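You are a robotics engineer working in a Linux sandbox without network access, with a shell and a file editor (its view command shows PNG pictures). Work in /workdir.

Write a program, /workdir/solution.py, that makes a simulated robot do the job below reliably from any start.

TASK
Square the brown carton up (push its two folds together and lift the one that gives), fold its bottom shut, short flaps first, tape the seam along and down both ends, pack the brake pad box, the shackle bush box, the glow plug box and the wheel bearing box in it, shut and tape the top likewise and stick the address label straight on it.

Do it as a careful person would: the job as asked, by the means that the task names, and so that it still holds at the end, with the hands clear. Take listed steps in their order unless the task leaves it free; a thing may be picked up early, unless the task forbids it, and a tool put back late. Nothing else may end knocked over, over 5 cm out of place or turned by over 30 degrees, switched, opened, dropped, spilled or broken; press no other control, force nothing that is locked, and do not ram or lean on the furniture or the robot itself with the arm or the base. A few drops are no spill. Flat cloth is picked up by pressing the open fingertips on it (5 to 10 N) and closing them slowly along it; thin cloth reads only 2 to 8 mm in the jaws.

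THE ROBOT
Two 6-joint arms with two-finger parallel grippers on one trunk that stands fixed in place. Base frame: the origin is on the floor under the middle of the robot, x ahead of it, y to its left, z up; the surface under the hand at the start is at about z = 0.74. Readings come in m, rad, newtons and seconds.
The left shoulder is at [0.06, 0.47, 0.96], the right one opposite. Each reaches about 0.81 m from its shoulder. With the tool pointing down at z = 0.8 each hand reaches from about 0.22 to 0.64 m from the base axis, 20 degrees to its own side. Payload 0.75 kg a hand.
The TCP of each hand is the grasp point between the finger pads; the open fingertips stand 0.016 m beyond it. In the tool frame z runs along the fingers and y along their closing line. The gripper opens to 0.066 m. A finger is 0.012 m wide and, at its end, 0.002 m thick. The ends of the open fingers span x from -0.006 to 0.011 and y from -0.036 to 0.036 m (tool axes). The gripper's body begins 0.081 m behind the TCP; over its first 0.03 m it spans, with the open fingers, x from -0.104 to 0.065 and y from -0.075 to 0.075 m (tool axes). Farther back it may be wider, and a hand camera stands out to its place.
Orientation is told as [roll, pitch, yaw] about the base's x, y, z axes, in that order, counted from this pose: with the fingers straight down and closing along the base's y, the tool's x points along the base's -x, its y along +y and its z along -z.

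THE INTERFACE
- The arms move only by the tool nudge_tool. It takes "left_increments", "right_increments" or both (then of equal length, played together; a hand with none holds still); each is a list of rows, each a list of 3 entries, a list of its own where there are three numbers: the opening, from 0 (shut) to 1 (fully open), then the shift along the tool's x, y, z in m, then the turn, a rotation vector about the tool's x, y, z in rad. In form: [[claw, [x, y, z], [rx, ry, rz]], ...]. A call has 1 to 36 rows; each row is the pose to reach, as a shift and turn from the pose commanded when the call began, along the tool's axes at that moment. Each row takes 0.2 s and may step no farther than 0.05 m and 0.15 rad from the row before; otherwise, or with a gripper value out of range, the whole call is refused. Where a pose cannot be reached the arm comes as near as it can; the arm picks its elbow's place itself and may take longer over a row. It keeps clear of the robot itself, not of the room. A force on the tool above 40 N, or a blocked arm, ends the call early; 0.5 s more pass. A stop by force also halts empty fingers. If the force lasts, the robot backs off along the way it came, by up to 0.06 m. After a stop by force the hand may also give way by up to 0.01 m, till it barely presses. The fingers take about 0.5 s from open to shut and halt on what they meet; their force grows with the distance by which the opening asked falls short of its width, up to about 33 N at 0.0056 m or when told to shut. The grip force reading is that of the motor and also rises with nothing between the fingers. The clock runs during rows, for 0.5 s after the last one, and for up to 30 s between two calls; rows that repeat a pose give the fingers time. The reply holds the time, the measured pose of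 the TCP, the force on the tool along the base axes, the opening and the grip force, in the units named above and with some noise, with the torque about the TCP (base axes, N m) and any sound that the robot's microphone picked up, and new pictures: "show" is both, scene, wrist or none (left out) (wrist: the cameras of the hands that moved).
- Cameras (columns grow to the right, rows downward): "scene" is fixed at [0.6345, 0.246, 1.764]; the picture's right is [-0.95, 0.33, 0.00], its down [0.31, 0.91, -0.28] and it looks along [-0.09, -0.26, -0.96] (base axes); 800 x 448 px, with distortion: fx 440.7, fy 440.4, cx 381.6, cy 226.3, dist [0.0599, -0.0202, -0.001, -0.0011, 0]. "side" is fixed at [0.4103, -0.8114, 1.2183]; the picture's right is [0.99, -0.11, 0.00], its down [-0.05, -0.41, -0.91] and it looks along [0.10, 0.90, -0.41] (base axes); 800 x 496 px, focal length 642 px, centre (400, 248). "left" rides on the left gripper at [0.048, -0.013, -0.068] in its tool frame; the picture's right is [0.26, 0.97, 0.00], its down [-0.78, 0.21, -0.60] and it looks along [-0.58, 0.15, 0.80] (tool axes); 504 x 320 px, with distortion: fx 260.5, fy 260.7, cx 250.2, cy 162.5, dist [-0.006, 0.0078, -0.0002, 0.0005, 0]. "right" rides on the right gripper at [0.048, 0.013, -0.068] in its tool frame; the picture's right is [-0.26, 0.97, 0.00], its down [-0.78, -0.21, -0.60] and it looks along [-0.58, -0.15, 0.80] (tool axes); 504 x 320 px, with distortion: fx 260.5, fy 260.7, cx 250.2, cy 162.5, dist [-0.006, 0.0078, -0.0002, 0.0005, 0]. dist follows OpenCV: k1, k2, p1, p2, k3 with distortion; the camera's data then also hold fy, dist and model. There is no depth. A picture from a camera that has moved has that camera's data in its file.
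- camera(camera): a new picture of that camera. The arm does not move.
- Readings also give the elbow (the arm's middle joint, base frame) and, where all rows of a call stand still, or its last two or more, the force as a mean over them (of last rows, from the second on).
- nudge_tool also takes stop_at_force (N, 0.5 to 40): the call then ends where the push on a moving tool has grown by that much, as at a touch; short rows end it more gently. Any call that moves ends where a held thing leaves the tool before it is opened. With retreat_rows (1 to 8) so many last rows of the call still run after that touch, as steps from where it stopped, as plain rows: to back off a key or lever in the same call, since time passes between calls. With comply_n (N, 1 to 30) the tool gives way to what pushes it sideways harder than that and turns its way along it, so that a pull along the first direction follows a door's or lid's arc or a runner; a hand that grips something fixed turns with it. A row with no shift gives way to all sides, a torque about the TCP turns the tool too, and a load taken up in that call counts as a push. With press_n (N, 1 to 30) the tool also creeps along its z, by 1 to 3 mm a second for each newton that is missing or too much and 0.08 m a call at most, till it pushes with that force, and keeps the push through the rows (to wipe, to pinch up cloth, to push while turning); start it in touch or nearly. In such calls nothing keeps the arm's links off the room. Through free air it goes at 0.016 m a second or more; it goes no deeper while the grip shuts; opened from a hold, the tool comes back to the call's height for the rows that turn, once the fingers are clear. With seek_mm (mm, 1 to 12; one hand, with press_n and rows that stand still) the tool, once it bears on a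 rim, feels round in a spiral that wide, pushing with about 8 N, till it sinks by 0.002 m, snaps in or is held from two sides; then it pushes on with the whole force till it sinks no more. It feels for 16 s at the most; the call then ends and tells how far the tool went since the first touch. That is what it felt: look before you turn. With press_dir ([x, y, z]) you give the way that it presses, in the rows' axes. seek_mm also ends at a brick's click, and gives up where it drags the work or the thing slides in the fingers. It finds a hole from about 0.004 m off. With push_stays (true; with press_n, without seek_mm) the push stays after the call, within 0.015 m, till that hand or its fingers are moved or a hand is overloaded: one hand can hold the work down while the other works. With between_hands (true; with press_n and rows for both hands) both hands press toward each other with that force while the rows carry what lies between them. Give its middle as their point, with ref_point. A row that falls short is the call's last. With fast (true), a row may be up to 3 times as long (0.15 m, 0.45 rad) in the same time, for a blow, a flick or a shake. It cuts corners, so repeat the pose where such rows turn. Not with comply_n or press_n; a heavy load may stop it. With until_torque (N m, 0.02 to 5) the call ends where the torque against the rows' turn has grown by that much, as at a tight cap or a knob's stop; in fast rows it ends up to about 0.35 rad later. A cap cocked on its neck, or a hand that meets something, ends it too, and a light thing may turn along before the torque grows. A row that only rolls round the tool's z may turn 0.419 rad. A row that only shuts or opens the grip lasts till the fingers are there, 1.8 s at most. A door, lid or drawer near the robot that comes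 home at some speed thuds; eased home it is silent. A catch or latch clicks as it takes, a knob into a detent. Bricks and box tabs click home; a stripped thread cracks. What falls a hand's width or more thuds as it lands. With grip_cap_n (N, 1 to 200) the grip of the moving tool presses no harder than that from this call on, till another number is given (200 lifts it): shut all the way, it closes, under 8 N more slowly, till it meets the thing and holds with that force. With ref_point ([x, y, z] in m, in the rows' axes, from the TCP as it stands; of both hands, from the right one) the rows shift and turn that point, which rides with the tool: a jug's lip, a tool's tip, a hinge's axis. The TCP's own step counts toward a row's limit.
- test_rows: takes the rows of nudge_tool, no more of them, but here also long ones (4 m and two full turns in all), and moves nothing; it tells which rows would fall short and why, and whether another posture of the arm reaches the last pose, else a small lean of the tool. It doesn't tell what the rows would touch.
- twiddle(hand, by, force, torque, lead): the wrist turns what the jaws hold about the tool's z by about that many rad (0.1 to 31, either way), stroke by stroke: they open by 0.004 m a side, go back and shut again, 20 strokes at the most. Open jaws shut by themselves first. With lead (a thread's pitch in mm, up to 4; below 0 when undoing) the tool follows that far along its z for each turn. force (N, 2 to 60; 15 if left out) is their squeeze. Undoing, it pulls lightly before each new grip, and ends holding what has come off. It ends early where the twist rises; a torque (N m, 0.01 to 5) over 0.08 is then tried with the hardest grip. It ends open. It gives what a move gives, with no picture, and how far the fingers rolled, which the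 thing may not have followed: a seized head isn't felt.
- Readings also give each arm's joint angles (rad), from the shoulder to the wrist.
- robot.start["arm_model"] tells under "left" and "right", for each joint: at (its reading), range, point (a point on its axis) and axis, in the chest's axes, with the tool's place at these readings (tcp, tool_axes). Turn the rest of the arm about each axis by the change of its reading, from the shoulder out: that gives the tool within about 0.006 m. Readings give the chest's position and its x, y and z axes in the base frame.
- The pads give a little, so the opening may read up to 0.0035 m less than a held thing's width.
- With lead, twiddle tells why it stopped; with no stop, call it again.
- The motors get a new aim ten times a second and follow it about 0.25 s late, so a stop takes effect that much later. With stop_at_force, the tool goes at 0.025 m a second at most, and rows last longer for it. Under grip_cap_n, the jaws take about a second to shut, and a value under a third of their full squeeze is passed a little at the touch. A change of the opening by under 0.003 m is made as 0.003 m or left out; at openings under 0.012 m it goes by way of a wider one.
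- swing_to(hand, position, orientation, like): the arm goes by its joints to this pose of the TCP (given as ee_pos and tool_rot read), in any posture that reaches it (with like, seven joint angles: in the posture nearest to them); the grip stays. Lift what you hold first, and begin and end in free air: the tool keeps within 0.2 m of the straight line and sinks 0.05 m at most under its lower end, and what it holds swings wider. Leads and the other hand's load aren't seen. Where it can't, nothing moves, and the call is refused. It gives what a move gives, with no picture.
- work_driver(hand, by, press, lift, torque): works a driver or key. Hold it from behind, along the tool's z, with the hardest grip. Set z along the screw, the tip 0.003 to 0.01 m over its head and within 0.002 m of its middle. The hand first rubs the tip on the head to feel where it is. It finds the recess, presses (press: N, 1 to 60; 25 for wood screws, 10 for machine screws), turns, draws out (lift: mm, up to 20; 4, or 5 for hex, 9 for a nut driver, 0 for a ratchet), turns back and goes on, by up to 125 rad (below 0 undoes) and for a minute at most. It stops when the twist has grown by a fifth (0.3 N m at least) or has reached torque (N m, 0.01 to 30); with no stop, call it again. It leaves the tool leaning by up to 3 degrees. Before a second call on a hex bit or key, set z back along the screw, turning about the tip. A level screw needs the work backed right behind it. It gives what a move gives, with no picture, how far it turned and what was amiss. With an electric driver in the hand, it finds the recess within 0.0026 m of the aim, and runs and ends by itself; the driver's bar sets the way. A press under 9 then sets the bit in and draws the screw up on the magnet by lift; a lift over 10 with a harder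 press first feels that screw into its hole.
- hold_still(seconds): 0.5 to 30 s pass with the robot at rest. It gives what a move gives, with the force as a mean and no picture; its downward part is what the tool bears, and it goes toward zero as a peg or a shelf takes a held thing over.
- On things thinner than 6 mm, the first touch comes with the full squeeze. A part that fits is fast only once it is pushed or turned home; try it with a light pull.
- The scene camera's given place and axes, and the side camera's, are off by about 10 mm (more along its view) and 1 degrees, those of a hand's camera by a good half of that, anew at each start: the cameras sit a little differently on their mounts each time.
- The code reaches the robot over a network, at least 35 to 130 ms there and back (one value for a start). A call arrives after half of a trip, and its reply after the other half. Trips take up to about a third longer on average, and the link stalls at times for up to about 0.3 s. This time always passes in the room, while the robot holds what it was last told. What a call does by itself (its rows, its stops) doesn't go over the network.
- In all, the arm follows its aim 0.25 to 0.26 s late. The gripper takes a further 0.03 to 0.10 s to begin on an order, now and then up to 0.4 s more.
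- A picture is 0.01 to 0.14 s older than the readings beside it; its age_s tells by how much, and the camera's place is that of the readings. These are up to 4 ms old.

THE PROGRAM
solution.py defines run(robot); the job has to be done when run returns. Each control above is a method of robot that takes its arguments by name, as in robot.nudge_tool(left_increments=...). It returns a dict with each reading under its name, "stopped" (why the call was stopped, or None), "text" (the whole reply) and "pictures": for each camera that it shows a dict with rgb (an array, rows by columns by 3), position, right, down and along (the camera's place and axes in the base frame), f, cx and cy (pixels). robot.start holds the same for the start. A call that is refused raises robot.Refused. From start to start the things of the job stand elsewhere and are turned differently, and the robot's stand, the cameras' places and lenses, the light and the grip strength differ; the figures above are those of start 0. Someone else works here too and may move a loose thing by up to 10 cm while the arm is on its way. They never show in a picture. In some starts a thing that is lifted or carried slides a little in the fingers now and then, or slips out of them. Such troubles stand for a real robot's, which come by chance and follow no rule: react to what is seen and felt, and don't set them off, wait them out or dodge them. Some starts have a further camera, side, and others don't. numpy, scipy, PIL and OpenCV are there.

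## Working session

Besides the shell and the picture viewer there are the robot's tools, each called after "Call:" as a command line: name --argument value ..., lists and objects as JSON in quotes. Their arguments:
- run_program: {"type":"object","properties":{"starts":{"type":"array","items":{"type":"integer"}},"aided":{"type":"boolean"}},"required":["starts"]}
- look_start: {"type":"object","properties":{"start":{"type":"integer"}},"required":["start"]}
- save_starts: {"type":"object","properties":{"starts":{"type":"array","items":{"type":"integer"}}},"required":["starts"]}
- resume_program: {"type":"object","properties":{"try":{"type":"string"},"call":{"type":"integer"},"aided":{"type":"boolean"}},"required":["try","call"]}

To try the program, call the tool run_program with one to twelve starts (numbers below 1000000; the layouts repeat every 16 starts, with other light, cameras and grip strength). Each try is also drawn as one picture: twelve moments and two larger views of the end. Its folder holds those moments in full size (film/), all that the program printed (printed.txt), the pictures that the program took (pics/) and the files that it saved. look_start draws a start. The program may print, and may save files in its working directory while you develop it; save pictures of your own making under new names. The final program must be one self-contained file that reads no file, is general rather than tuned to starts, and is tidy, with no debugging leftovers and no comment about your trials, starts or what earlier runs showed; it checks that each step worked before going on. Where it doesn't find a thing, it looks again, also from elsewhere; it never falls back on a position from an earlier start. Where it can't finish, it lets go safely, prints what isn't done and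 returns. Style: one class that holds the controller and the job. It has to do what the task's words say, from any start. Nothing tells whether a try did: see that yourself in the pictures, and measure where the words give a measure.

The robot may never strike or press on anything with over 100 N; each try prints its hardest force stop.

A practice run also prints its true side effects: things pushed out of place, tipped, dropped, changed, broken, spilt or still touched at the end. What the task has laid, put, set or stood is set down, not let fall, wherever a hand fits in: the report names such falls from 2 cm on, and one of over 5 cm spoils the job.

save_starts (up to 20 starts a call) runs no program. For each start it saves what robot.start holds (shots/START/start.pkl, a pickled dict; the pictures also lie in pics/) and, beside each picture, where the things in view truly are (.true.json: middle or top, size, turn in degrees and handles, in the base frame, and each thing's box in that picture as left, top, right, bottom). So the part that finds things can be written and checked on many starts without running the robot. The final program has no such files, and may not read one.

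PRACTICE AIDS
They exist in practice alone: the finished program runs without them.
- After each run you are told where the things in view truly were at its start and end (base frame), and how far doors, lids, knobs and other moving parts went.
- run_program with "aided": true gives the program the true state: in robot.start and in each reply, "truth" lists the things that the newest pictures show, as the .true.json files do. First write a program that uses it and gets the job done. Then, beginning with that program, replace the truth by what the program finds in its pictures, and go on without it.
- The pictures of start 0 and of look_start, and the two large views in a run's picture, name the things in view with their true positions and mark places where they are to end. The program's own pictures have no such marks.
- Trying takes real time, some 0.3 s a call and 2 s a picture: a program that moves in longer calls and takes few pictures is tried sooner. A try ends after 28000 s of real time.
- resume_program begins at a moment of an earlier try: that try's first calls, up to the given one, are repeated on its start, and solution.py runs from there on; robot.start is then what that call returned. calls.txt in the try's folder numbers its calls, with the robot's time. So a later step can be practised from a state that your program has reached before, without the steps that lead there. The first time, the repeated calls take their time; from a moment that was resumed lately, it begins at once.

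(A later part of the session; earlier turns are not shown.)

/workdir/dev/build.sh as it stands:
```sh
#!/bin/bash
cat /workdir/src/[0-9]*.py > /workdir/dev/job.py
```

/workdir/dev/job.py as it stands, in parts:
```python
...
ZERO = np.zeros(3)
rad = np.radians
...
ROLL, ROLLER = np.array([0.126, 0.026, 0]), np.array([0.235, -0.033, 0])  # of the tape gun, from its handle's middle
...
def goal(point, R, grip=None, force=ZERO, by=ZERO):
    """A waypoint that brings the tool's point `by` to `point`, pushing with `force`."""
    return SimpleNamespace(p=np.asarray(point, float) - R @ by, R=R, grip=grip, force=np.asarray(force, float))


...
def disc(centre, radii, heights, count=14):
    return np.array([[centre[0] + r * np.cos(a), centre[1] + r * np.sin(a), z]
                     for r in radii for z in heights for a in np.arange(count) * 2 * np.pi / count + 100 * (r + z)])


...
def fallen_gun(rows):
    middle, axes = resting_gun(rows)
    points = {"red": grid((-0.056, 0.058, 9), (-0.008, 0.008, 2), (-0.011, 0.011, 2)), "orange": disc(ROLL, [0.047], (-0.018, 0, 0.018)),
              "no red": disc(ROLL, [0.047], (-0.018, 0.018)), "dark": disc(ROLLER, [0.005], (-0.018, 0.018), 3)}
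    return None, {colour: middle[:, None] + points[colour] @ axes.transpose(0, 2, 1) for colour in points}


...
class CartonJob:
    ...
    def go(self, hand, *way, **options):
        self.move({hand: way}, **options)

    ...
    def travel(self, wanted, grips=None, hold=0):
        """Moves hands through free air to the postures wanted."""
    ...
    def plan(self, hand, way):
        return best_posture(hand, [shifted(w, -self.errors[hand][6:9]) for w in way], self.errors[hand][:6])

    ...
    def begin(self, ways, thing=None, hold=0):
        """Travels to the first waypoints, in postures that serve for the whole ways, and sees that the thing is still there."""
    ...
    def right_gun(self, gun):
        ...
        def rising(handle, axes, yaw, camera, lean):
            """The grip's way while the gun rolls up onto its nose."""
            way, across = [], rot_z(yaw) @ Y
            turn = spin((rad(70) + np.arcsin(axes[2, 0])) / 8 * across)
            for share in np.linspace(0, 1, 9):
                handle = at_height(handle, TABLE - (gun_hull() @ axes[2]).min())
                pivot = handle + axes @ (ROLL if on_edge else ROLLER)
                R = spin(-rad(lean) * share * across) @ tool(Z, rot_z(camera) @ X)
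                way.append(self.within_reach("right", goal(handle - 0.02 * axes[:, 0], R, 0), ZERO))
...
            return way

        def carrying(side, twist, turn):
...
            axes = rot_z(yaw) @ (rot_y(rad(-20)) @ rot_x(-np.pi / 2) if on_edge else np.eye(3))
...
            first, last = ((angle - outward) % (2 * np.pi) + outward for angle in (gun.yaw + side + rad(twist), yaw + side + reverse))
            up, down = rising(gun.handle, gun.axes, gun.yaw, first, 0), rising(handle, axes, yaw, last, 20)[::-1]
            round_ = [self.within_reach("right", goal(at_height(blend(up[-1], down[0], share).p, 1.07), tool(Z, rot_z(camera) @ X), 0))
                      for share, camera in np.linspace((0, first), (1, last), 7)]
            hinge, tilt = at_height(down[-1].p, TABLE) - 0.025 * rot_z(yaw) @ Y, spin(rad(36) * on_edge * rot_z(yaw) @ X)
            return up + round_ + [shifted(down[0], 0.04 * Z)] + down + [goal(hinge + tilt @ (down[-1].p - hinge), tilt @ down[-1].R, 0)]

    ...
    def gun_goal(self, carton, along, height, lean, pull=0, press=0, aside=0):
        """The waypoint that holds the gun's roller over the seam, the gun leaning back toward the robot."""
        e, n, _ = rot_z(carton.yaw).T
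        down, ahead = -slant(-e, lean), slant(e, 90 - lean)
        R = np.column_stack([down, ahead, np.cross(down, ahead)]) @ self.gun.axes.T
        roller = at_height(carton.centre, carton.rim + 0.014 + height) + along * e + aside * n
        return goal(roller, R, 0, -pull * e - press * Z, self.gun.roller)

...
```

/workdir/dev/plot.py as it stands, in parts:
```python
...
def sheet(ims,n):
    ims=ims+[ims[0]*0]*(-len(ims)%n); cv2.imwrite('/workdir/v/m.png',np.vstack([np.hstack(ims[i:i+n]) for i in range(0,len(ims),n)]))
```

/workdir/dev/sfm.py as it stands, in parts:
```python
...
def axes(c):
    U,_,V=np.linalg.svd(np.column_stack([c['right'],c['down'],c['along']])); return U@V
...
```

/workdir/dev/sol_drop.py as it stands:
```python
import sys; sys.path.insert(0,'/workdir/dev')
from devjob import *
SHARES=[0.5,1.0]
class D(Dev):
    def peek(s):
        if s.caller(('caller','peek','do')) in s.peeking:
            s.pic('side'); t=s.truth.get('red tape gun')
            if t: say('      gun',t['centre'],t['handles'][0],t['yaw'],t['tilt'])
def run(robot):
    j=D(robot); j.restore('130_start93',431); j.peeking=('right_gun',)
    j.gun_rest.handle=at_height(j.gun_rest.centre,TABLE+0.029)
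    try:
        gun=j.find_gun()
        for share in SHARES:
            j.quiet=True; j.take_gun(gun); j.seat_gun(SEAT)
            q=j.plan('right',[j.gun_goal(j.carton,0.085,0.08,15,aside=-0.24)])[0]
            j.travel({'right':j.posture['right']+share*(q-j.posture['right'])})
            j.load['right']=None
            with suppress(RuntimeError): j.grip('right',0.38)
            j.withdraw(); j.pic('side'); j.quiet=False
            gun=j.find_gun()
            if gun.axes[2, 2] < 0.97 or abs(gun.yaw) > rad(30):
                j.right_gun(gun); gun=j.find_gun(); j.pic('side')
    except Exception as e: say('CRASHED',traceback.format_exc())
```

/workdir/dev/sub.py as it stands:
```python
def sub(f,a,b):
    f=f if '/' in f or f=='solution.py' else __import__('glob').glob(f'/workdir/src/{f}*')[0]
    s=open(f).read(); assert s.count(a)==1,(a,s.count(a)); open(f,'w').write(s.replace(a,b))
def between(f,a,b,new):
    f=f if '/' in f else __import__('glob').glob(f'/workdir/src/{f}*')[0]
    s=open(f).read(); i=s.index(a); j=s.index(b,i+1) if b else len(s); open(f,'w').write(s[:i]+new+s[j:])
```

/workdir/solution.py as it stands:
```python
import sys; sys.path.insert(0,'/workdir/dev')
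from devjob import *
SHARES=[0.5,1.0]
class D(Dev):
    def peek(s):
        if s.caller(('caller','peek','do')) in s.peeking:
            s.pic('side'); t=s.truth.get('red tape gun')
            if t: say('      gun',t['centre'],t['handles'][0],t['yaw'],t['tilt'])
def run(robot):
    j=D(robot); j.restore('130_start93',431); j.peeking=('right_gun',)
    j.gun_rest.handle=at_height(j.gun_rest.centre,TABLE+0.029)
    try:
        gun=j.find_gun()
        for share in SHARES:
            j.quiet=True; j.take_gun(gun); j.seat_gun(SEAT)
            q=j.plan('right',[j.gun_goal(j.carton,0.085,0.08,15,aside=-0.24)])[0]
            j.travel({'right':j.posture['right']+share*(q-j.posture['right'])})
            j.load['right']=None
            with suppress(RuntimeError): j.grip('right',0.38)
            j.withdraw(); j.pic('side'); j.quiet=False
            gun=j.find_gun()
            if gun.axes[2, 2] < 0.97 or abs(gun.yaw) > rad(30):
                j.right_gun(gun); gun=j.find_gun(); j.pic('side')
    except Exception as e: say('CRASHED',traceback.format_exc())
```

```bash
cd /workdir; cut -c1-170 runs/132_start93/log.txt | grep -v "carton \[\|park\|look_round"| sed 's/\([^0-9]\)0\./\1./g'; cat > dev/sheet.py <<'E'
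# sheet.py try cam x0 x1 y0 y1 scale [cols]
import cv2,glob,numpy as np,sys
t,cam=sys.argv[1:3]; x0,x1,y0,y1=map(int,sys.argv[3:7]); s=float(sys.argv[7]); n=int(sys.argv[8]) if len(sys.argv)>8 else 4
a=[]
for f in sorted(glob.glob(f'runs/{t}/p*_{cam}.jpg')):
    im=cv2.resize(cv2.imread(f)[y0:y1,x0:x1],None,fx=s,fy=s,interpolation=cv2.INTER_AREA); cv2.putText(im,f.split('/p')[-1][:3],(4,16),0,0.6,(0,255,0),2); a.append(im)
a+=[0*a[0]]*(-len(a)%n)
cv2.imwrite('v/m.png',np.vstack([np.hstack(a[i:i+n]) for i in range(0,len(a),n)]))
E
python3 dev/sheet.py 132_start93 side 200 800 60 496 0.6
```

```text
432 t877 find_gun r:[.47,-.613,1.055] e[0,-1,-1] F[-6,2,-3] o.066
   ~ find_gun lying_gun 3 [ .372 -.447] -7 q.93 err 7 0 -.7
   ~ confirm lying_gun 2 [ .372 -.447] -7 q.81 err 7 0 -.7
WITHDRAW 445
453 t908 find_gun r:[.47,-.612,1.055] e[0,0,-1] F[-6,2,-2] o.066
   ~ find_gun lying_gun 3 [ .421 -.232] -29 q.11 err -222 -58 76.4
   ~ find_gun fallen_gun 7 [ .23  -.215] -168 q.00 dip 6 tilt 2/176 err [-296.   11.   33.] -63 .00 .01 .00 1.00
   ~ find_gun fallen_gun 7 [ .588 -.288] -104 q.97 dip -3 tilt 183/176 err [2. 1. 3.] 1 .97 .49 .00 .93
   ~ find_gun fallen_gun 7 [ .256 -.43 ] 149 q.08 dip -16 tilt -84/176 err [-276. -320.   25.] -106 .08 .00 .00 1.00
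   ~ find_gun fallen_gun 7 [ .231 -.211] 173 q.00 dip 39 tilt -90/176 err [-330.  -48.  130.] -82 .00 .00 .00 1.00
   ~ find_gun fallen_gun 7 [ .237 -.203] 161 q.00 dip -13 tilt 97/176 err [-296.  -69.    7.] -94 .00 .00 .00 1.00
465 t926 right_gun r:[.645,-.151,.882] e[-5,3,-1] F[-10,-7,1] o.060
   ~ confirm fallen_gun 2 [ .588 -.289] -105 q.21 dip -3 tilt 183/176 err [2. . 3.] 0 .21 .01 .00 .44
   ~ confirm fallen_gun 2 [ .538 -.216] -133 q.28 dip -3 tilt 183/176 err [ . 33.  3.] -28 .28 .00 .00 .50
468 t930 right_gun r:[.649,-.15,.768] e[-1,4,5] F[-5,-3,10] o.060
469 t933 right_gun r:[.649,-.149,.766] e[-1,4,2] F[-7,-5,4] o.029
      gun [.599, -.259, .768] [.64, -.173, .762] -106.0 174
471 t940 right_gun r:[.606,-.318,1.059] e[2,-3,-11] F[9,3,-2] o.022
      gun [.612, -.324, .925] [.608, -.327, 1.02] -3.0 87
473 t941 right_gun r:[.606,-.318,1.058] e[2,-3,-12] F[15,4,0] o.022
474 t945 right_gun r:[.522,-.445,1.009] e[2,0,9] F[-1,-1,12] o.022
      gun [.563, -.432, .883] [.523, -.446, .969] -6.0 65
476 t951 right_gun r:[.354,-.452,.773] e[2,0,4] F[-6,-2,15] o.022
      gun [.463, -.431, .773] [.37, -.45, .763] 1.0 6
478 t953 right_gun r:[.354,-.452,.769] e[2,0,0] F[-1,-1,2] o.053
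      gun [.461, -.431, .769] [.368, -.45, .769] 1.0 0
480 t955 right_gun r:[.353,-.45,.908] e[1,2,-1] F[0,0,-4] o.053
481 t960 find_gun r:[.47,-.612,1.055] e[0,0,-1] F[-7,2,-4] o.066
   ~ find_gun lying_gun 3 [ .373 -.45 ] 1 q.87 err 5 0 .4
   ~ confirm lying_gun 2 [ .372 -.45 ] 1 q.81 err 4 -0 -.4
WITHDRAW 495
503 t992 find_gun r:[.47,-.611,1.055] e[0,1,-1] F[-6,2,-2] o.066
   ~ find_gun lying_gun 3 [ .323 -.392] 8 q.50 err -236 17 47.1
   ~ find_gun fallen_gun 7 [ .447 -.354] 142 q1.00 dip -3 tilt 5/0 err [ 4. -1. -2.] 1 1.00 .88 .00 .38
   ~ find_gun fallen_gun 7 [ .289 -.29 ] 168 q.48 dip 4 tilt 188/0 err [-153.   68.   17.] 27 .48 .00 .00 .97
   ~ find_gun fallen_gun 7 [ .287 -.357] 184 q.56 dip -12 tilt -98/0 err [-143.   58.   25.] 43 .56 .00 .00 .99
   ~ find_gun fallen_gun 7 [ .23  -.223] 163 q.00 dip 39 tilt -84/0 err [-249.  165.  123.] 22 .00 .00 .00 1.00
   ~ find_gun fallen_gun 7 [ .277 -.36 ] 184 q.47 dip 1 tilt 92/0 err [-156.   57.   20.] 43 .47 .00 .00 .96
515 t1010 right_gun r:[.578,-.424,.886] e[0,-1,0] F[-8,-2,-1] o.060
   ~ confirm fallen_gun 2 [ .446 -.354] 143 q.96 dip -3 tilt 5/0 err [ 4.  . -2.] 2 .96 .78 -.09 .28
518 t1014 right_gun r:[.578,-.423,.764] e[0,0,-2] F[2,1,2] o.060
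519 t1017 right_gun r:[.576,-.422,.761] e[-2,0,-5] F[1,-1,2] o.022
      gun [.474, -.365, .769] [.558, -.411, .769] 141.0 0
521 t1024 right_gun r:[.441,-.318,1.065] e[-2,1,-5] F[-5,-2,-7] o.021
      gun [.432, -.331, .946] [.423, -.309, 1.039] -21.0 101
523 t1025 right_gun r:[.442,-.318,1.066] e[-2,1,-4] F[0,0,-6] o.021
524 t1032 right_gun r:[.523,-.447,1.001] e[3,-2,1] F[4,-1,9] o.021
      gun [.554, -.434, .888] [.542, -.445, .981] -22.0 81
526 t1038 right_gun r:[.353,-.451,.768] e[1,1,-1] F[-5,0,1] o.016
      gun [.494, -.442, .786] [.401, -.451, .801] -5.0 9
528 t1039 right_gun r:[.354,-.451,.768] e[2,1,-1] F[-5,0,2] o.053
      gun [.491, -.446, .769] [.397, -.458, .769] -3.0 0
530 t1042 right_gun r:[.351,-.45,.908] e[-1,2,-1] F[-1,0,-3] o.053
531 t1047 find_gun r:[.472,-.611,1.054] e[2,1,-1] F[-3,1,-1] o.066
   ~ find_gun lying_gun 3 [ .403 -.458] -3 q.91 err 6 0 -.2
```

View /workdir/v/m.png

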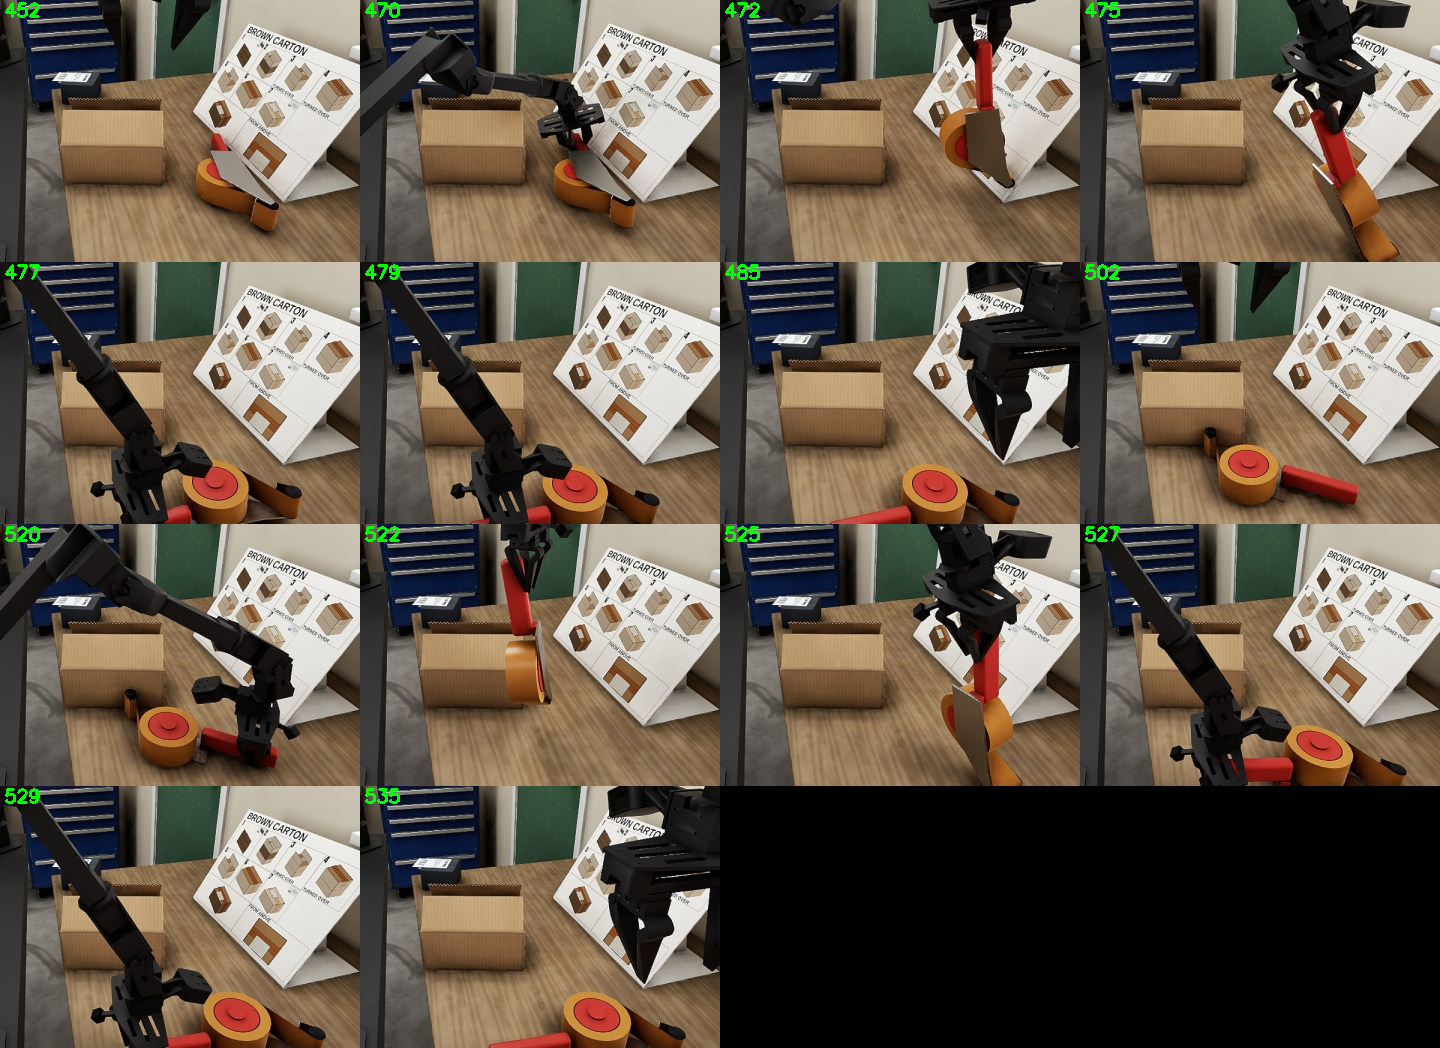

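```bash
cd /workdir; python3 - <<'E'
import sys,re,glob; sys.path.insert(0,'dev')
from sub import *
sub('30','''"no red": disc(ROLL, [0.047], (-0.018, 0.018)), "dark": disc(ROLLER, [0.005], (-0.018, 0.018), 3)}''','''"no red": disc(ROLL, [0.047], (-0.018, 0.018))}''')
sub('64','(rad(70) + np.arcsin','(rad(70 - lean / 4) + np.arcsin')
sub('64','goal(handle - 0.02 * axes[:, 0], R, 0), ZERO)','goal(handle - 0.02 * axes[:, 0], R, 0, by=0.007 * Z), ZERO)')
sub('64','last, 20)[::-1]','last, 32)[::-1]')
s=open('dev/sol_drop.py').read()
s=s.replace("SHARES=[0.5,1.0]","SHARES=[(-20,0.0),(25,0.0),(15,0.12)]")
s=s.replace("""            q=j.plan('right',[j.gun_goal(j.carton,0.085,0.08,15,aside=-0.24)])[0]
            j.travel({'right':j.posture['right']+share*(q-j.posture['right'])})
""","""            lean,h=share; way=[j.gun_goal(j.carton,0.085,0.05,15,aside=-0.24),j.gun_goal(j.carton,0.06+lean/400,-0.09+h,lean,aside=-0.24)]
            j.begin({'right':way}); j.go('right',*way)
""").replace("j.peeking=('right_gun',)","j.peeking=('right_gun',)")
open('dev/sol_drop.py','w').write(s)
E
bash dev/build.sh; cp dev/sol_drop.py solution.py
```

```text
(no output)
```

Call:
resume_program --try "130_start93" --call 431 --aided true

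```text
start 93: the program ran to its end; ended at 1021 s after 92 calls; force stops 0; side effects: none; picture: runs/133_start93/film.png
truly, at the start (base frame, m): brown carton middle [0.384, -0.106, 0.742], turned -81.0 degrees; brake pad box middle [0.354, 0.115, 0.759], turned 11.0 degrees; brown carton inside top [0.34, -0.112, 0.818], turned -81.0 degrees; shackle bush box middle [0.56, 0.237, 0.76], turned -19.0 degrees; glow plug box middle [0.675, 0.184, 0.752], turned -95.0 degrees; wheel bearing box middle [0.476, 0.106, 0.751], turned -146.0 degrees; address label middle [0.328, 0.272, 0.815], turned -111.0 degrees; brown carton left bottom flap middle [0.295, -0.084, 0.748], turned to 0.0 degrees (shut 90.0, open 0.0); brown carton left wall middle [0.379, -0.071, 0.748], turned to 2.0 degrees (shut 90.0, open 0.0); brown carton front bottom flap middle [0.296, -0.119, 0.742], turned to 0.0 degrees (shut 90.0, open 0.0); label feeder middle [0.352, 0.262, 0.777], turned -111.0 degrees; brown carton left top flap middle [0.463, -0.058, 0.748], turned to 0.0 degrees (shut 90.0, open 0.0); brown carton front top flap middle [0.472, -0.092, 0.742], turned to 0.0 degrees (shut 90.0, open 0.0); brown carton back bottom flap middle [0.319, -0.267, 0.751], turned to 0.0 degrees (shut 90.0, open 0.0); brown carton back wall middle [0.407, -0.254, 0.751], turned to 178.0 degrees (shut 90.0, open 0.0); brown carton right bottom flap middle [0.328, -0.301, 0.744], turned to -0.0 degrees (shut 90.0, open 0.0)
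truly, at the end (base frame, m): brown carton middle [0.362, -0.213, 0.792], turned 164.0 degrees; brake pad box middle [0.356, -0.131, 0.765], turned 74.0 degrees; shackle bush box middle [0.408, -0.146, 0.766], turned 74.0 degrees; glow plug box middle [0.383, -0.14, 0.796], turned -106.0 degrees; wheel bearing box middle [0.381, -0.144, 0.819], turned -108.0 degrees; address label middle [0.328, 0.272, 0.815], turned -111.0 degrees; red tape gun middle [0.608, -0.432, 0.789], turned 169.0 degrees; call-out tray middle [0.502, -0.678, 0.76], turned -90.0 degrees; leaflet middle [0.778, -0.144, 0.873], turned -88.0 degrees; brown carton back top flap middle [0.398, -0.088, 0.873], turned to 39.3 degrees (shut 90.0, open 0.0); brown carton left wall middle [0.491, -0.17, 0.792], turned to 89.9 degrees (shut 90.0, open 0.0); label feeder middle [0.352, 0.262, 0.777], turned -111.0 degrees; brown carton right top flap middle [0.313, -0.119, 0.84], turned to 88.3 degrees (shut 90.0, open 0.0); brown carton left top flap middle [0.455, -0.159, 0.842], turned to 85.9 degrees (shut 90.0, open 0.0); brown carton back wall middle [0.405, -0.065, 0.792], turned to 90.1 degrees (shut 90.0, open 0.0); seventeen millimetre socket middle [0.317, -0.529, 0.76], turned -90.0 degrees
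truly, parts that move: brown carton left bottom flap turns from 90 (shut) to 0 (open) degrees: 0 at the start, 0 to 0 on the way, 0 at the end; brown carton left wall turns from 90 (shut) to 0 (open) degrees: 2 at the start, 2 to 89.9 on the way, 89.9 at the end; brown carton front bottom flap turns from 90 (shut) to 0 (open) degrees: 0 at the start, 0 to 90 on the way, 90 at the end; brown carton left top flap turns from 90 (shut) to 0 (open) degrees: 0 at the start, 0 to 85.9 on the way, 85.9 at the end; brown carton front top flap turns from 90 (shut) to 0 (open) degrees: 0 at the start, 0 to 39.4 on the way, 39.4 at the end; brown carton back bottom flap turns from 90 (shut) to 0 (open) degrees: 0 at the start, 0 to 0 on the way, 0 at the end; brown carton back wall turns from 90 (shut) to 0 (open) degrees: 178 at the start, 90.1 to 178 on the way, 90.1 at the end; brown carton right bottom flap turns from 90 (shut) to 0 (open) degrees: -0 at the start, -0 to -0 on the way, -0 at the end
```

```bash
cd /workdir; cut -c1-170 runs/133_start93/log.txt | grep -v "carton \[\|park\|look_round\|find_gun r:\|confirm"| sed 's/\([^0-9]\)0\./\1./g'; python3 dev/sheet.py 133_start93 side 200 800 60 496 0.5 5
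```

```text
   ~ find_gun lying_gun 3 [ .372 -.447] -7 q.93 err 7 0 -.7
WITHDRAW 446
   ~ find_gun lying_gun 3 [ .53  -.307] -2 q.00 err 131 88 13.0
   ~ find_gun fallen_gun 7 [ .287 -.369] 132 q1.00 dip 6 tilt 4/90 err [ -10.  -50. -112.] -33 1.00 .40 .00
   ~ find_gun fallen_gun 7 [ .31  -.334] 135 q.91 dip 8 tilt 188/90 err [ -19.  -45. -113.] -30 .91 .57 .00
   ~ find_gun fallen_gun 7 [ .287 -.36 ] 136 q.93 dip -28 tilt -86/90 err [ -21.  -49. -127.] -29 .93 .37 .00
   ~ find_gun fallen_gun 7 [ .337 -.381] 169 q1.00 dip 48 tilt -94/90 err [ 2. -1. -2.] 4 1.00 .70 -.06
   ~ find_gun fallen_gun 7 [ .263 -.343] 142 q.72 dip 2 tilt 96/90 err [ -38.  -29. -113.] -23 .72 .32 .00
466 t928 right_gun r:[.414,-.4,1.047] e[0,-1,0] F[1,0,2] o.060
469 t932 right_gun r:[.413,-.399,.927] e[-1,-1,-1] F[1,1,2] o.060
470 t935 right_gun r:[.413,-.399,.926] e[-1,0,-2] F[1,-1,4] o.035
      gun [.351, -.383, .827] [.399, -.396, .908] 165.0 90
472 t939 right_gun r:[.362,-.389,1.066] e[0,-1,-4] F[-1,0,-7] o.034
      gun [.34, -.386, .95] [.351, -.387, 1.044] 169.0 90
474 t940 right_gun r:[.362,-.389,1.068] e[0,0,-2] F[1,1,-6] o.034
475 t947 right_gun r:[.432,-.372,.964] e[0,-1,-4] F[-1,1,1] o.034
      gun [.469, -.361, .853] [.441, -.368, .943] 14.0 90
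477 t953 right_gun r:[.345,-.419,.782] e[0,1,0] F[-4,1,1] o.034
      gun [.439, -.401, .793] [.345, -.414, .779] 1.0 54
479 t954 right_gun r:[.345,-.42,.782] e[0,0,0] F[-2,1,1] o.053
      gun [.445, -.425, .769] [.35, -.414, .769] -17.0 0
481 t957 right_gun r:[.351,-.444,.912] e[0,-1,-2] F[-1,0,-4] o.053
   ~ find_gun lying_gun 3 [ .356 -.414] -17 q.88 err 6 0 .2
WITHDRAW 497
   ~ find_gun lying_gun 3 [ .53  -.442] 27 q.14 err -167 16 41.2
   ~ find_gun fallen_gun 7 [ .576 -.427] 155 q.91 dip -5 tilt -8/90 err [ 4.  2. -2.] -11 .91 .63 .00
   ~ find_gun fallen_gun 7 [ .575 -.424] -181 q.92 dip 3 tilt 173/90 err [ 3.  6. 10.] 13 .92 .65 .00
   ~ find_gun fallen_gun 7 [ .57  -.438] -189 q1.00 dip -22 tilt -82/90 err [-1.  4.  5.] 5 1.00 .65 .00
   ~ find_gun fallen_gun 7 [ .572 -.428] -165 q.81 dip 38 tilt -82/90 err [-45.  55. 120.] 29 .81 .64 .00
   ~ find_gun fallen_gun 7 [ .572 -.436] 170 q.93 dip -3 tilt 88/90 err [-2.  1. -.] 4 .93 .68 .00
517 t1012 right_gun r:[.714,-.458,.894] e[0,0,-2] F[-13,-1,-1] o.060
520 t1015 right_gun r:[.716,-.458,.792] e[2,-1,16] F[-7,-2,18] o.060
521 t1018 right_gun r:[.717,-.458,.792] e[3,-1,16] F[-5,0,18] o.034
      gun [.606, -.433, .789] [.698, -.454, .772] 167.0 90
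!! 523 right_gun stopped in row 5 (right hand): the held thing left the tool; the commanded pose is now the measured one stopped in row 5 (right hand): the held thing lef
CRASHED Traceback (most recent call last):
  File "solution.py", line 23, in run
    j.right_gun(gun); gun=j.find_gun(); j.pic('side')
    ~~~~~~~~~~~^^^^^
  File "/workdir/dev/job.py", line 1350, in right_gun
    self.go("right", *way[1:10], step=.018, hold=3)
    ~~~~~~~^^^^^^^^^^^^^^^^^^^^^^^^^^^^^^^^^^^^^^^^^
  File "/workdir/dev/job.py", line 785, in go
    self.move({hand: way}, **options)
    ~~~~~~~~~^^^^^^^^^^^^^^^^^^^^^^^^
  File "/workdir/dev/job.py", line 782, in move
    self.play({h: [self.lead(h, *row) for row in path[h]] for h in ways}, hold, **options)
    ~~~~~~~~~^^^^^^^^^^^^^^^^^^^^^^^^^^^^^^^^^^^^^^^^^^^^^^^^^^^^^^^^^^^^^^^^^^^^^^^^^^^^^
  File "/workdir/dev/devjob.py", line 42, in play
    super().play(commands,hold,**k)
    ~~~~~~~~~~~~^^^^^^^^^^^^^^^^^^^
  File "/workdir/dev/job.py", line 764, in play
    raise RuntimeError("a move ended early: " + str(reply["stopped"] or "out of reach"))
RuntimeError: a move ended early: stopped in row 5 (right hand): the held thing left the tool; the commanded pose is now the measured one
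```

View /workdir/v/m.png

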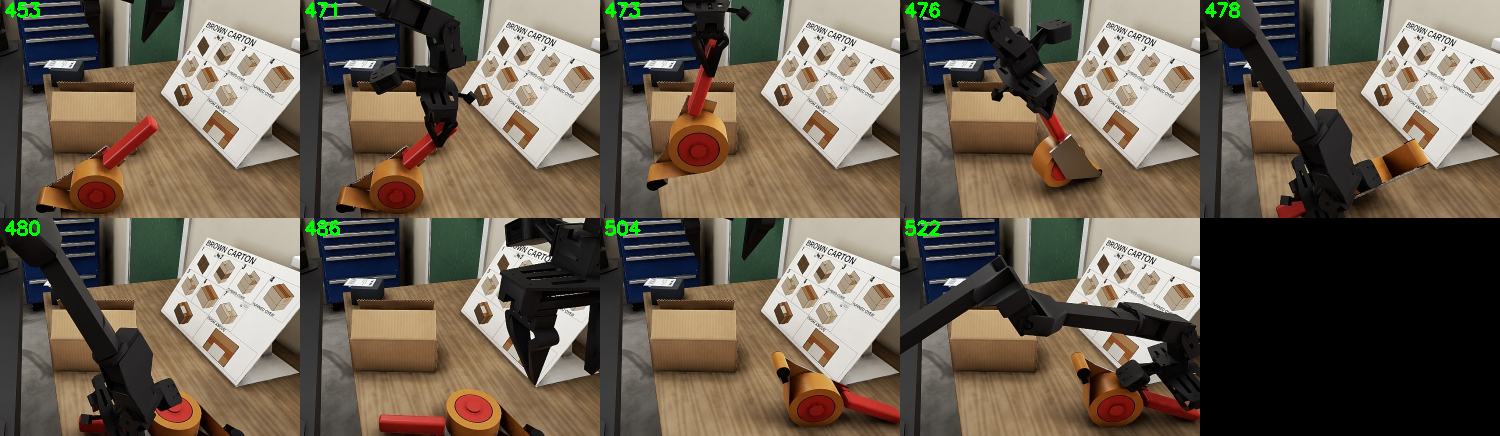

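```bash
cd /workdir; ls; wc -l src/*; cat dev/build.sh; cat dev/sol_all.py | head -120
```

```text
dev
pics
runs
shots
solution.py
src
start0
v
   75 src/00_head.py
  155 src/10_math.py
   57 src/15_shapes.py
  110 src/20_calib.py
  252 src/30_vision.py
  236 src/40_control.py
  152 src/50_find.py
  129 src/60_square.py
   75 src/62_flaps.py
  179 src/64_tape.py
   77 src/66_flip.py
  113 src/70_pack.py
   60 src/80_label.py
  137 src/90_job.py
 1807 total
#!/bin/bash
cat /workdir/src/[0-9]*.py > /workdir/dev/job.py
import sys; sys.path.insert(0,'/workdir/dev')
from devjob import *
def run(robot):
    j=Dev(robot); j.peeking=()
    try: j.all()
    except Exception as e: say('CRASHED',traceback.format_exc())
```

```bash
cd /workdir; cat src/64_tape.py
```

```text
    # ---- Taping

    def hold_flaps(self, carton):
        """Presses both long flaps shut with the open left hand, from the near end."""
        def pressing(turn, height, force):
            point = at_height(carton.centre, carton.rim + 0.002 + height) - 0.01 * e + aside * n
            return goal(point, tool(slant(rot_z(rad(turn)) @ -X, 46), Z), 1, -force * Z, TIP)

        (e, n, _), aside = rot_z(carton.yaw).T, 0
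        for _ in range(3):
            way = self.easiest("left", [[self.within_reach("left", pressing(turn, 0.09, 0)), pressing(turn, 0.03, 4),
                                         pressing(turn, 0.002, 18)] for turn in (-22, -26, -30, -34)])
            self.begin({"left": way})
            self.go("left", *way, step=0.012, hold=1)
            astray = (self.pose("left")[0] - way[-1].p) @ n
            if abs(astray) < 0.006:
                return
            self.go("left", *way[1::-1], step=0.02)  # a finger has missed its flap, whose edge pushes the hand away
            aside -= 0.005 * np.sign(astray)
        raise RuntimeError("the long flaps do not go down together")

    def hold_side(self, carton):
        """Moves the left hand out of the tape's way, onto the left flap."""
        e, n, _ = rot_z(carton.yaw).T
        R = tool(slant(n, 52), Z)

        def pressing(out, height, force):
            return goal(at_height(carton.centre, carton.rim + 0.002 + height) + out * n, R, 0, -force * Z, TIP)

        self.go("left", shifted(self.aim["left"], 0.035 * Z - 0.02 * e))
        self.go("left", shifted(self.aim["left"], 0.1 * n, 0))
        way = [pressing(0.08, 0.035, 0), pressing(0.058, 0.008, 0), pressing(0.058, 0.003, 18)]
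        self.begin({"left": way})
        self.go("left", *way, step=0.012)

    def gun_arc(self, gun):
        """From the grasp of the lying gun to where it hangs clear, its nose staying on the table meanwhile."""
        for turn in rad([0, 2, -2, 4, -4, 6, -6, 8, -8, 10, -10]):  # the last joint cannot point the camera outward
            nose = at_height(gun.centre, TABLE) + rot_z(gun.yaw) @ (0.041 * X + 0.207 * rot_z(turn) @ X)
            ways = [(rot_z(gun.yaw + turn * (1 + share)) @ X, 82 - 55 * share) for share in np.linspace(0, 1, 7)]
            arc = [goal(nose + 0.209 * slant(-along, angle), tool(Z, along), 0) for along, angle in ways]
            arc += [shifted(arc[-1], 0.04 * Z), shifted(arc[-1], 0.17 * Z - 0.1 * ways[-1][0])]
            q, least = self.plan("right", arc)
            if least > 0.05 and q[4] > 0:
                return arc
        raise RuntimeError("the tape gun lies out of reach")

    def take_gun(self, gun):
        """Lifts the gun in a light grip, so that it tips until its handle rests on the palm."""
        arc = self.gun_arc(gun)
        way = [shifted(arc[0], 0.08 * Z, 0.75), shifted(arc[0], ZERO, 0.75)]
        self.begin({"right": way + arc}, gun)
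        self.go("right", *way, step=0.015, hold=1)
        self.grip("right", 0, hold=5, grip_cap_n=13)
        if not self.holds("right", 0.024):
            raise RuntimeError("the tape gun is not in the jaws")
        self.load["right"] = SimpleNamespace(weight=3, point=ZERO, middle=ZERO)
        self.go("right", *arc[1:-1], step=0.018, hold=1)
        self.grip("right", 0, hold=2, grip_cap_n=200)
        self.go("right", arc[-1])

    def put_gun_back(self):
        """Lays the gun down a little short of its place, since it slides forward as it tips back."""
        arc = [shifted(w, -0.007 * rot_z(self.gun_rest.yaw) @ X) for w in self.gun_arc(self.gun_rest)[::-1]]
        self.begin({"right": arc})
        self.go("right", arc[1])
        self.go("right", arc[2], step=0.012, grip_cap_n=13)
        self.load["right"] = None
        self.go("right", *arc[3:], step=0.015, hold=1)
        self.grip("right", 0.75, grip_cap_n=200)
        self.go("right", shifted(self.aim["right"], 0.12 * Z))

    def right_gun(self, gun):
        """Hangs a fallen gun from its handle, turns it round and lays it down in its place, by way of its edge if need be."""
        def rising(handle, axes, yaw, camera, lean):
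            """The grip's way while the gun rolls up onto its nose."""
            way, across = [], rot_z(yaw) @ Y
            turn = spin((rad(70 - lean / 4) + np.arcsin(axes[2, 0])) / 8 * across)
            for share in np.linspace(0, 1, 9):
                handle = at_height(handle, TABLE - (gun_hull() @ axes[2]).min())
                pivot = handle + axes @ (ROLL if on_edge else ROLLER)
                R = spin(-rad(lean) * share * across) @ tool(Z, rot_z(camera) @ X)
                way.append(self.within_reach("right", goal(handle - 0.02 * axes[:, 0], R, 0, by=0.007 * Z), ZERO))
                handle, axes = pivot + turn @ (handle - pivot), turn @ axes
            return way

        def carrying(side, twist, turn):
            yaw = self.gun_rest.yaw + rad(turn + 12 * on_edge)
            axes = rot_z(yaw) @ (rot_y(rad(-20)) @ rot_x(-np.pi / 2) if on_edge else np.eye(3))
            handle = self.gun_rest.handle + on_edge * np.array([-0.015, 0.06, 0])
            first, last = ((angle - outward) % (2 * np.pi) + outward for angle in (gun.yaw + side + rad(twist), yaw + side + reverse))
            up, down = rising(gun.handle, gun.axes, gun.yaw, first, 0), rising(handle, axes, yaw, last, 32)[::-1]
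            round_ = [self.within_reach("right", goal(at_height(blend(up[-1], down[0], share).p, 1.07), tool(Z, rot_z(camera) @ X), 0))
                      for share, camera in np.linspace((0, first), (1, last), 7)]
            hinge, tilt = at_height(down[-1].p, TABLE) - 0.025 * rot_z(yaw) @ Y, spin(rad(36) * on_edge * rot_z(yaw) @ X)
            return up + round_ + [shifted(down[0], 0.04 * Z)] + down + [goal(hinge + tilt @ (down[-1].p - hinge), tilt @ down[-1].R, 0)]

        on_edge, reverse = abs(gun.axes[2, 2]) < 0.7, np.pi * ((rot_z(gun.yaw) @ Y @ gun.axes)[1:].sum() < 0)
        outward = np.arctan2(*(gun.handle - SHOULDER["right"])[1::-1])
        way = self.easiest("right", [carrying(side, twist, turn) for twist, turn, side in product((0, 14, -14), (0, -14, 14), (0, np.pi))])
        reach = [self.within_reach("right", shifted(way[0], 0.12 * Z, 0.9)), shifted(way[0], ZERO, 0.9)]
        self.begin({"right": reach + way}, gun)
        self.go("right", *reach, step=0.015, hold=1)
        self.grip("right", 0, hold=5, grip_cap_n=13)
        self.peek()
        if not self.holds("right", 0.032 if on_edge else 0.024):
            raise RuntimeError("the tape gun is not in the jaws")
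        self.go("right", *way[1:10], step=0.018, hold=3)
        self.peek()
        self.grip("right", 0, hold=2, grip_cap_n=200)
        self.go("right", *way[10:18], step=0.02)
        self.peek()
        self.go("right", *way[18:], step=0.015, hold=1, grip_cap_n=13)
        self.peek()
        self.grip("right", 0.8, grip_cap_n=200)
        self.peek()
        self.go("right", *[shifted(self.aim["right"], rise * Z - 0.04 * self.aim["right"].R[:, 2]) for rise in (0, 0.1)], step=0.015)

    def seat_gun(self, row):
        middle, axes = (part[0] for part in gun_in_hand(row[None]))
        self.gun = SimpleNamespace(axes=axes, roller=middle + axes @ ROLLER)
        self.load["right"] = SimpleNamespace(weight=4, point=self.gun.roller, middle=middle + axes @ [0.093, 0.018, 0])

    def gun_goal(self, carton, along, height, lean, pull=0, press=0, aside=0):
        """The waypoint that holds the gun's roller over the seam, the gun leaning back toward the robot."""
        e, n, _ = rot_z(carton.yaw).T
        down, ahead = -slant(-e, lean), slant(e, 90 - lean)
        R = np.column_stack([down, ahead, np.cross(down, ahead)]) @ self.gun.axes.T
        roller = at_height(carton.centre, carton.rim + 0.014 + height) + along * e + aside * n
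        return goal(roller, R, 0, -pull * e - press * Z, self.gun.roller)

    def measure_gun(self, carton):
        """Holds the gun up as for taping, and sees with the left hand's camera how it sits in the jaws."""
        self.seat_gun(SEAT)
        beside, over = self.gun_goal(carton, 0.085, 0.08, 15, aside=-0.24), self.gun_goal(carton, 0.04, 0.08, 15)
        self.begin({"right": [beside, over, self.gun_goal(carton, -LONG / 2, -0.058, 50)]})
        self.go("right", over, hold=1)
        views = []
        for turn, lean in ((-20, 70), (45, 55)):
            self.begin({"left": [watching(at_height(self.spot, carton.rim + 0.16), rot_z(rad(turn)) @ Y, lean, 0.33)]}, hold=1)
            views += self.look("left")
        p, R = self.pose("right")
        found = fit(views, partial(held_gun, p=p, R=R), SEAT, [0.025, 0.025, rad(20), rad(4)], 3000)
        self.park("left")
        self.go("right", beside)
        if found.quality < 0.45:
            raise RuntimeError("the tape gun does not sit in the jaws as it should")
        self.seat_gun(found.row)

    def run_tape(self, carton):
        end, at = LONG / 2 + 0.0135, partial(self.gun_goal, carton)

        def do(*stages, step=0.008):
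            self.go("right", *[at(*stage) for stage in stages], step=step, turn=0.06, hold=1)
            self.peek()

        approach = [at(end - 0.04, 0.0, 15, aside=-0.24), at(end + 0.02, -0.04, 2, aside=-0.13), at(end + 0.015, -0.06, -5)]
        self.begin({"right": approach + [at(0, 0, 16), at(-end, -0.06, 62)]})
        self.go("right", *approach, step=0.02, turn=0.08, hold=1)
        self.peek()
        # The soft shoulder lets the roller stray sideways under load, so the stages aim off by as much.
        self.heard = ""
        do((end, -0.06, -5, 8, 0, -0.008))
        do((end, -0.035, -3, 8, -1, -0.009), (end, -0.012, 0, 7, -2, -0.011), (end - 0.002, 0.008, 4, 4, -2, -0.014))
        if "rip" not in self.heard:
            raise RuntimeError("the tape has not caught on the far end")
        do((end - 0.014, 0.01, 6, 2, 0, -0.011), (end - 0.022, 0, 8, 2, 10, -0.008), (end - 0.07, 0, 14, 2, 10, -0.003))
        self.hold_side(carton)
        if "snap" in self.heard:
            raise RuntimeError("the tape has parted")
        do((0.02, 0, 16, 2, 10), (-0.04, 0, 20, 2, 10, 0.003), (-end + 0.01, 0, 44, 1, 10, 0.007))
        do((-end - 0.012, 0.002, 47, 1, 3, 0.003), (-end - 0.028, 0, 52, 1, 0))
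        do((-end - 0.02, -0.022, 60, 0, 1), (-end - 0.008, -0.031, 62, 0, 1), (-end, -0.032, 62, -7, 1, 0.002))
        do((-end, -0.06, 62, -7, 2, 0.004))
        do((-end, -0.06, 44, -7, 2, 0.004))
        do((-end, -0.06, 34, -7, 2, 0.004))
        do((-end - 0.045, -0.06, 34), (-end - 0.05, 0.02, 22))
        self.go("right", at(-end - 0.04, 0.075, 15, aside=-0.03), at(-0.06, 0.08, 15, aside=-0.22))
```

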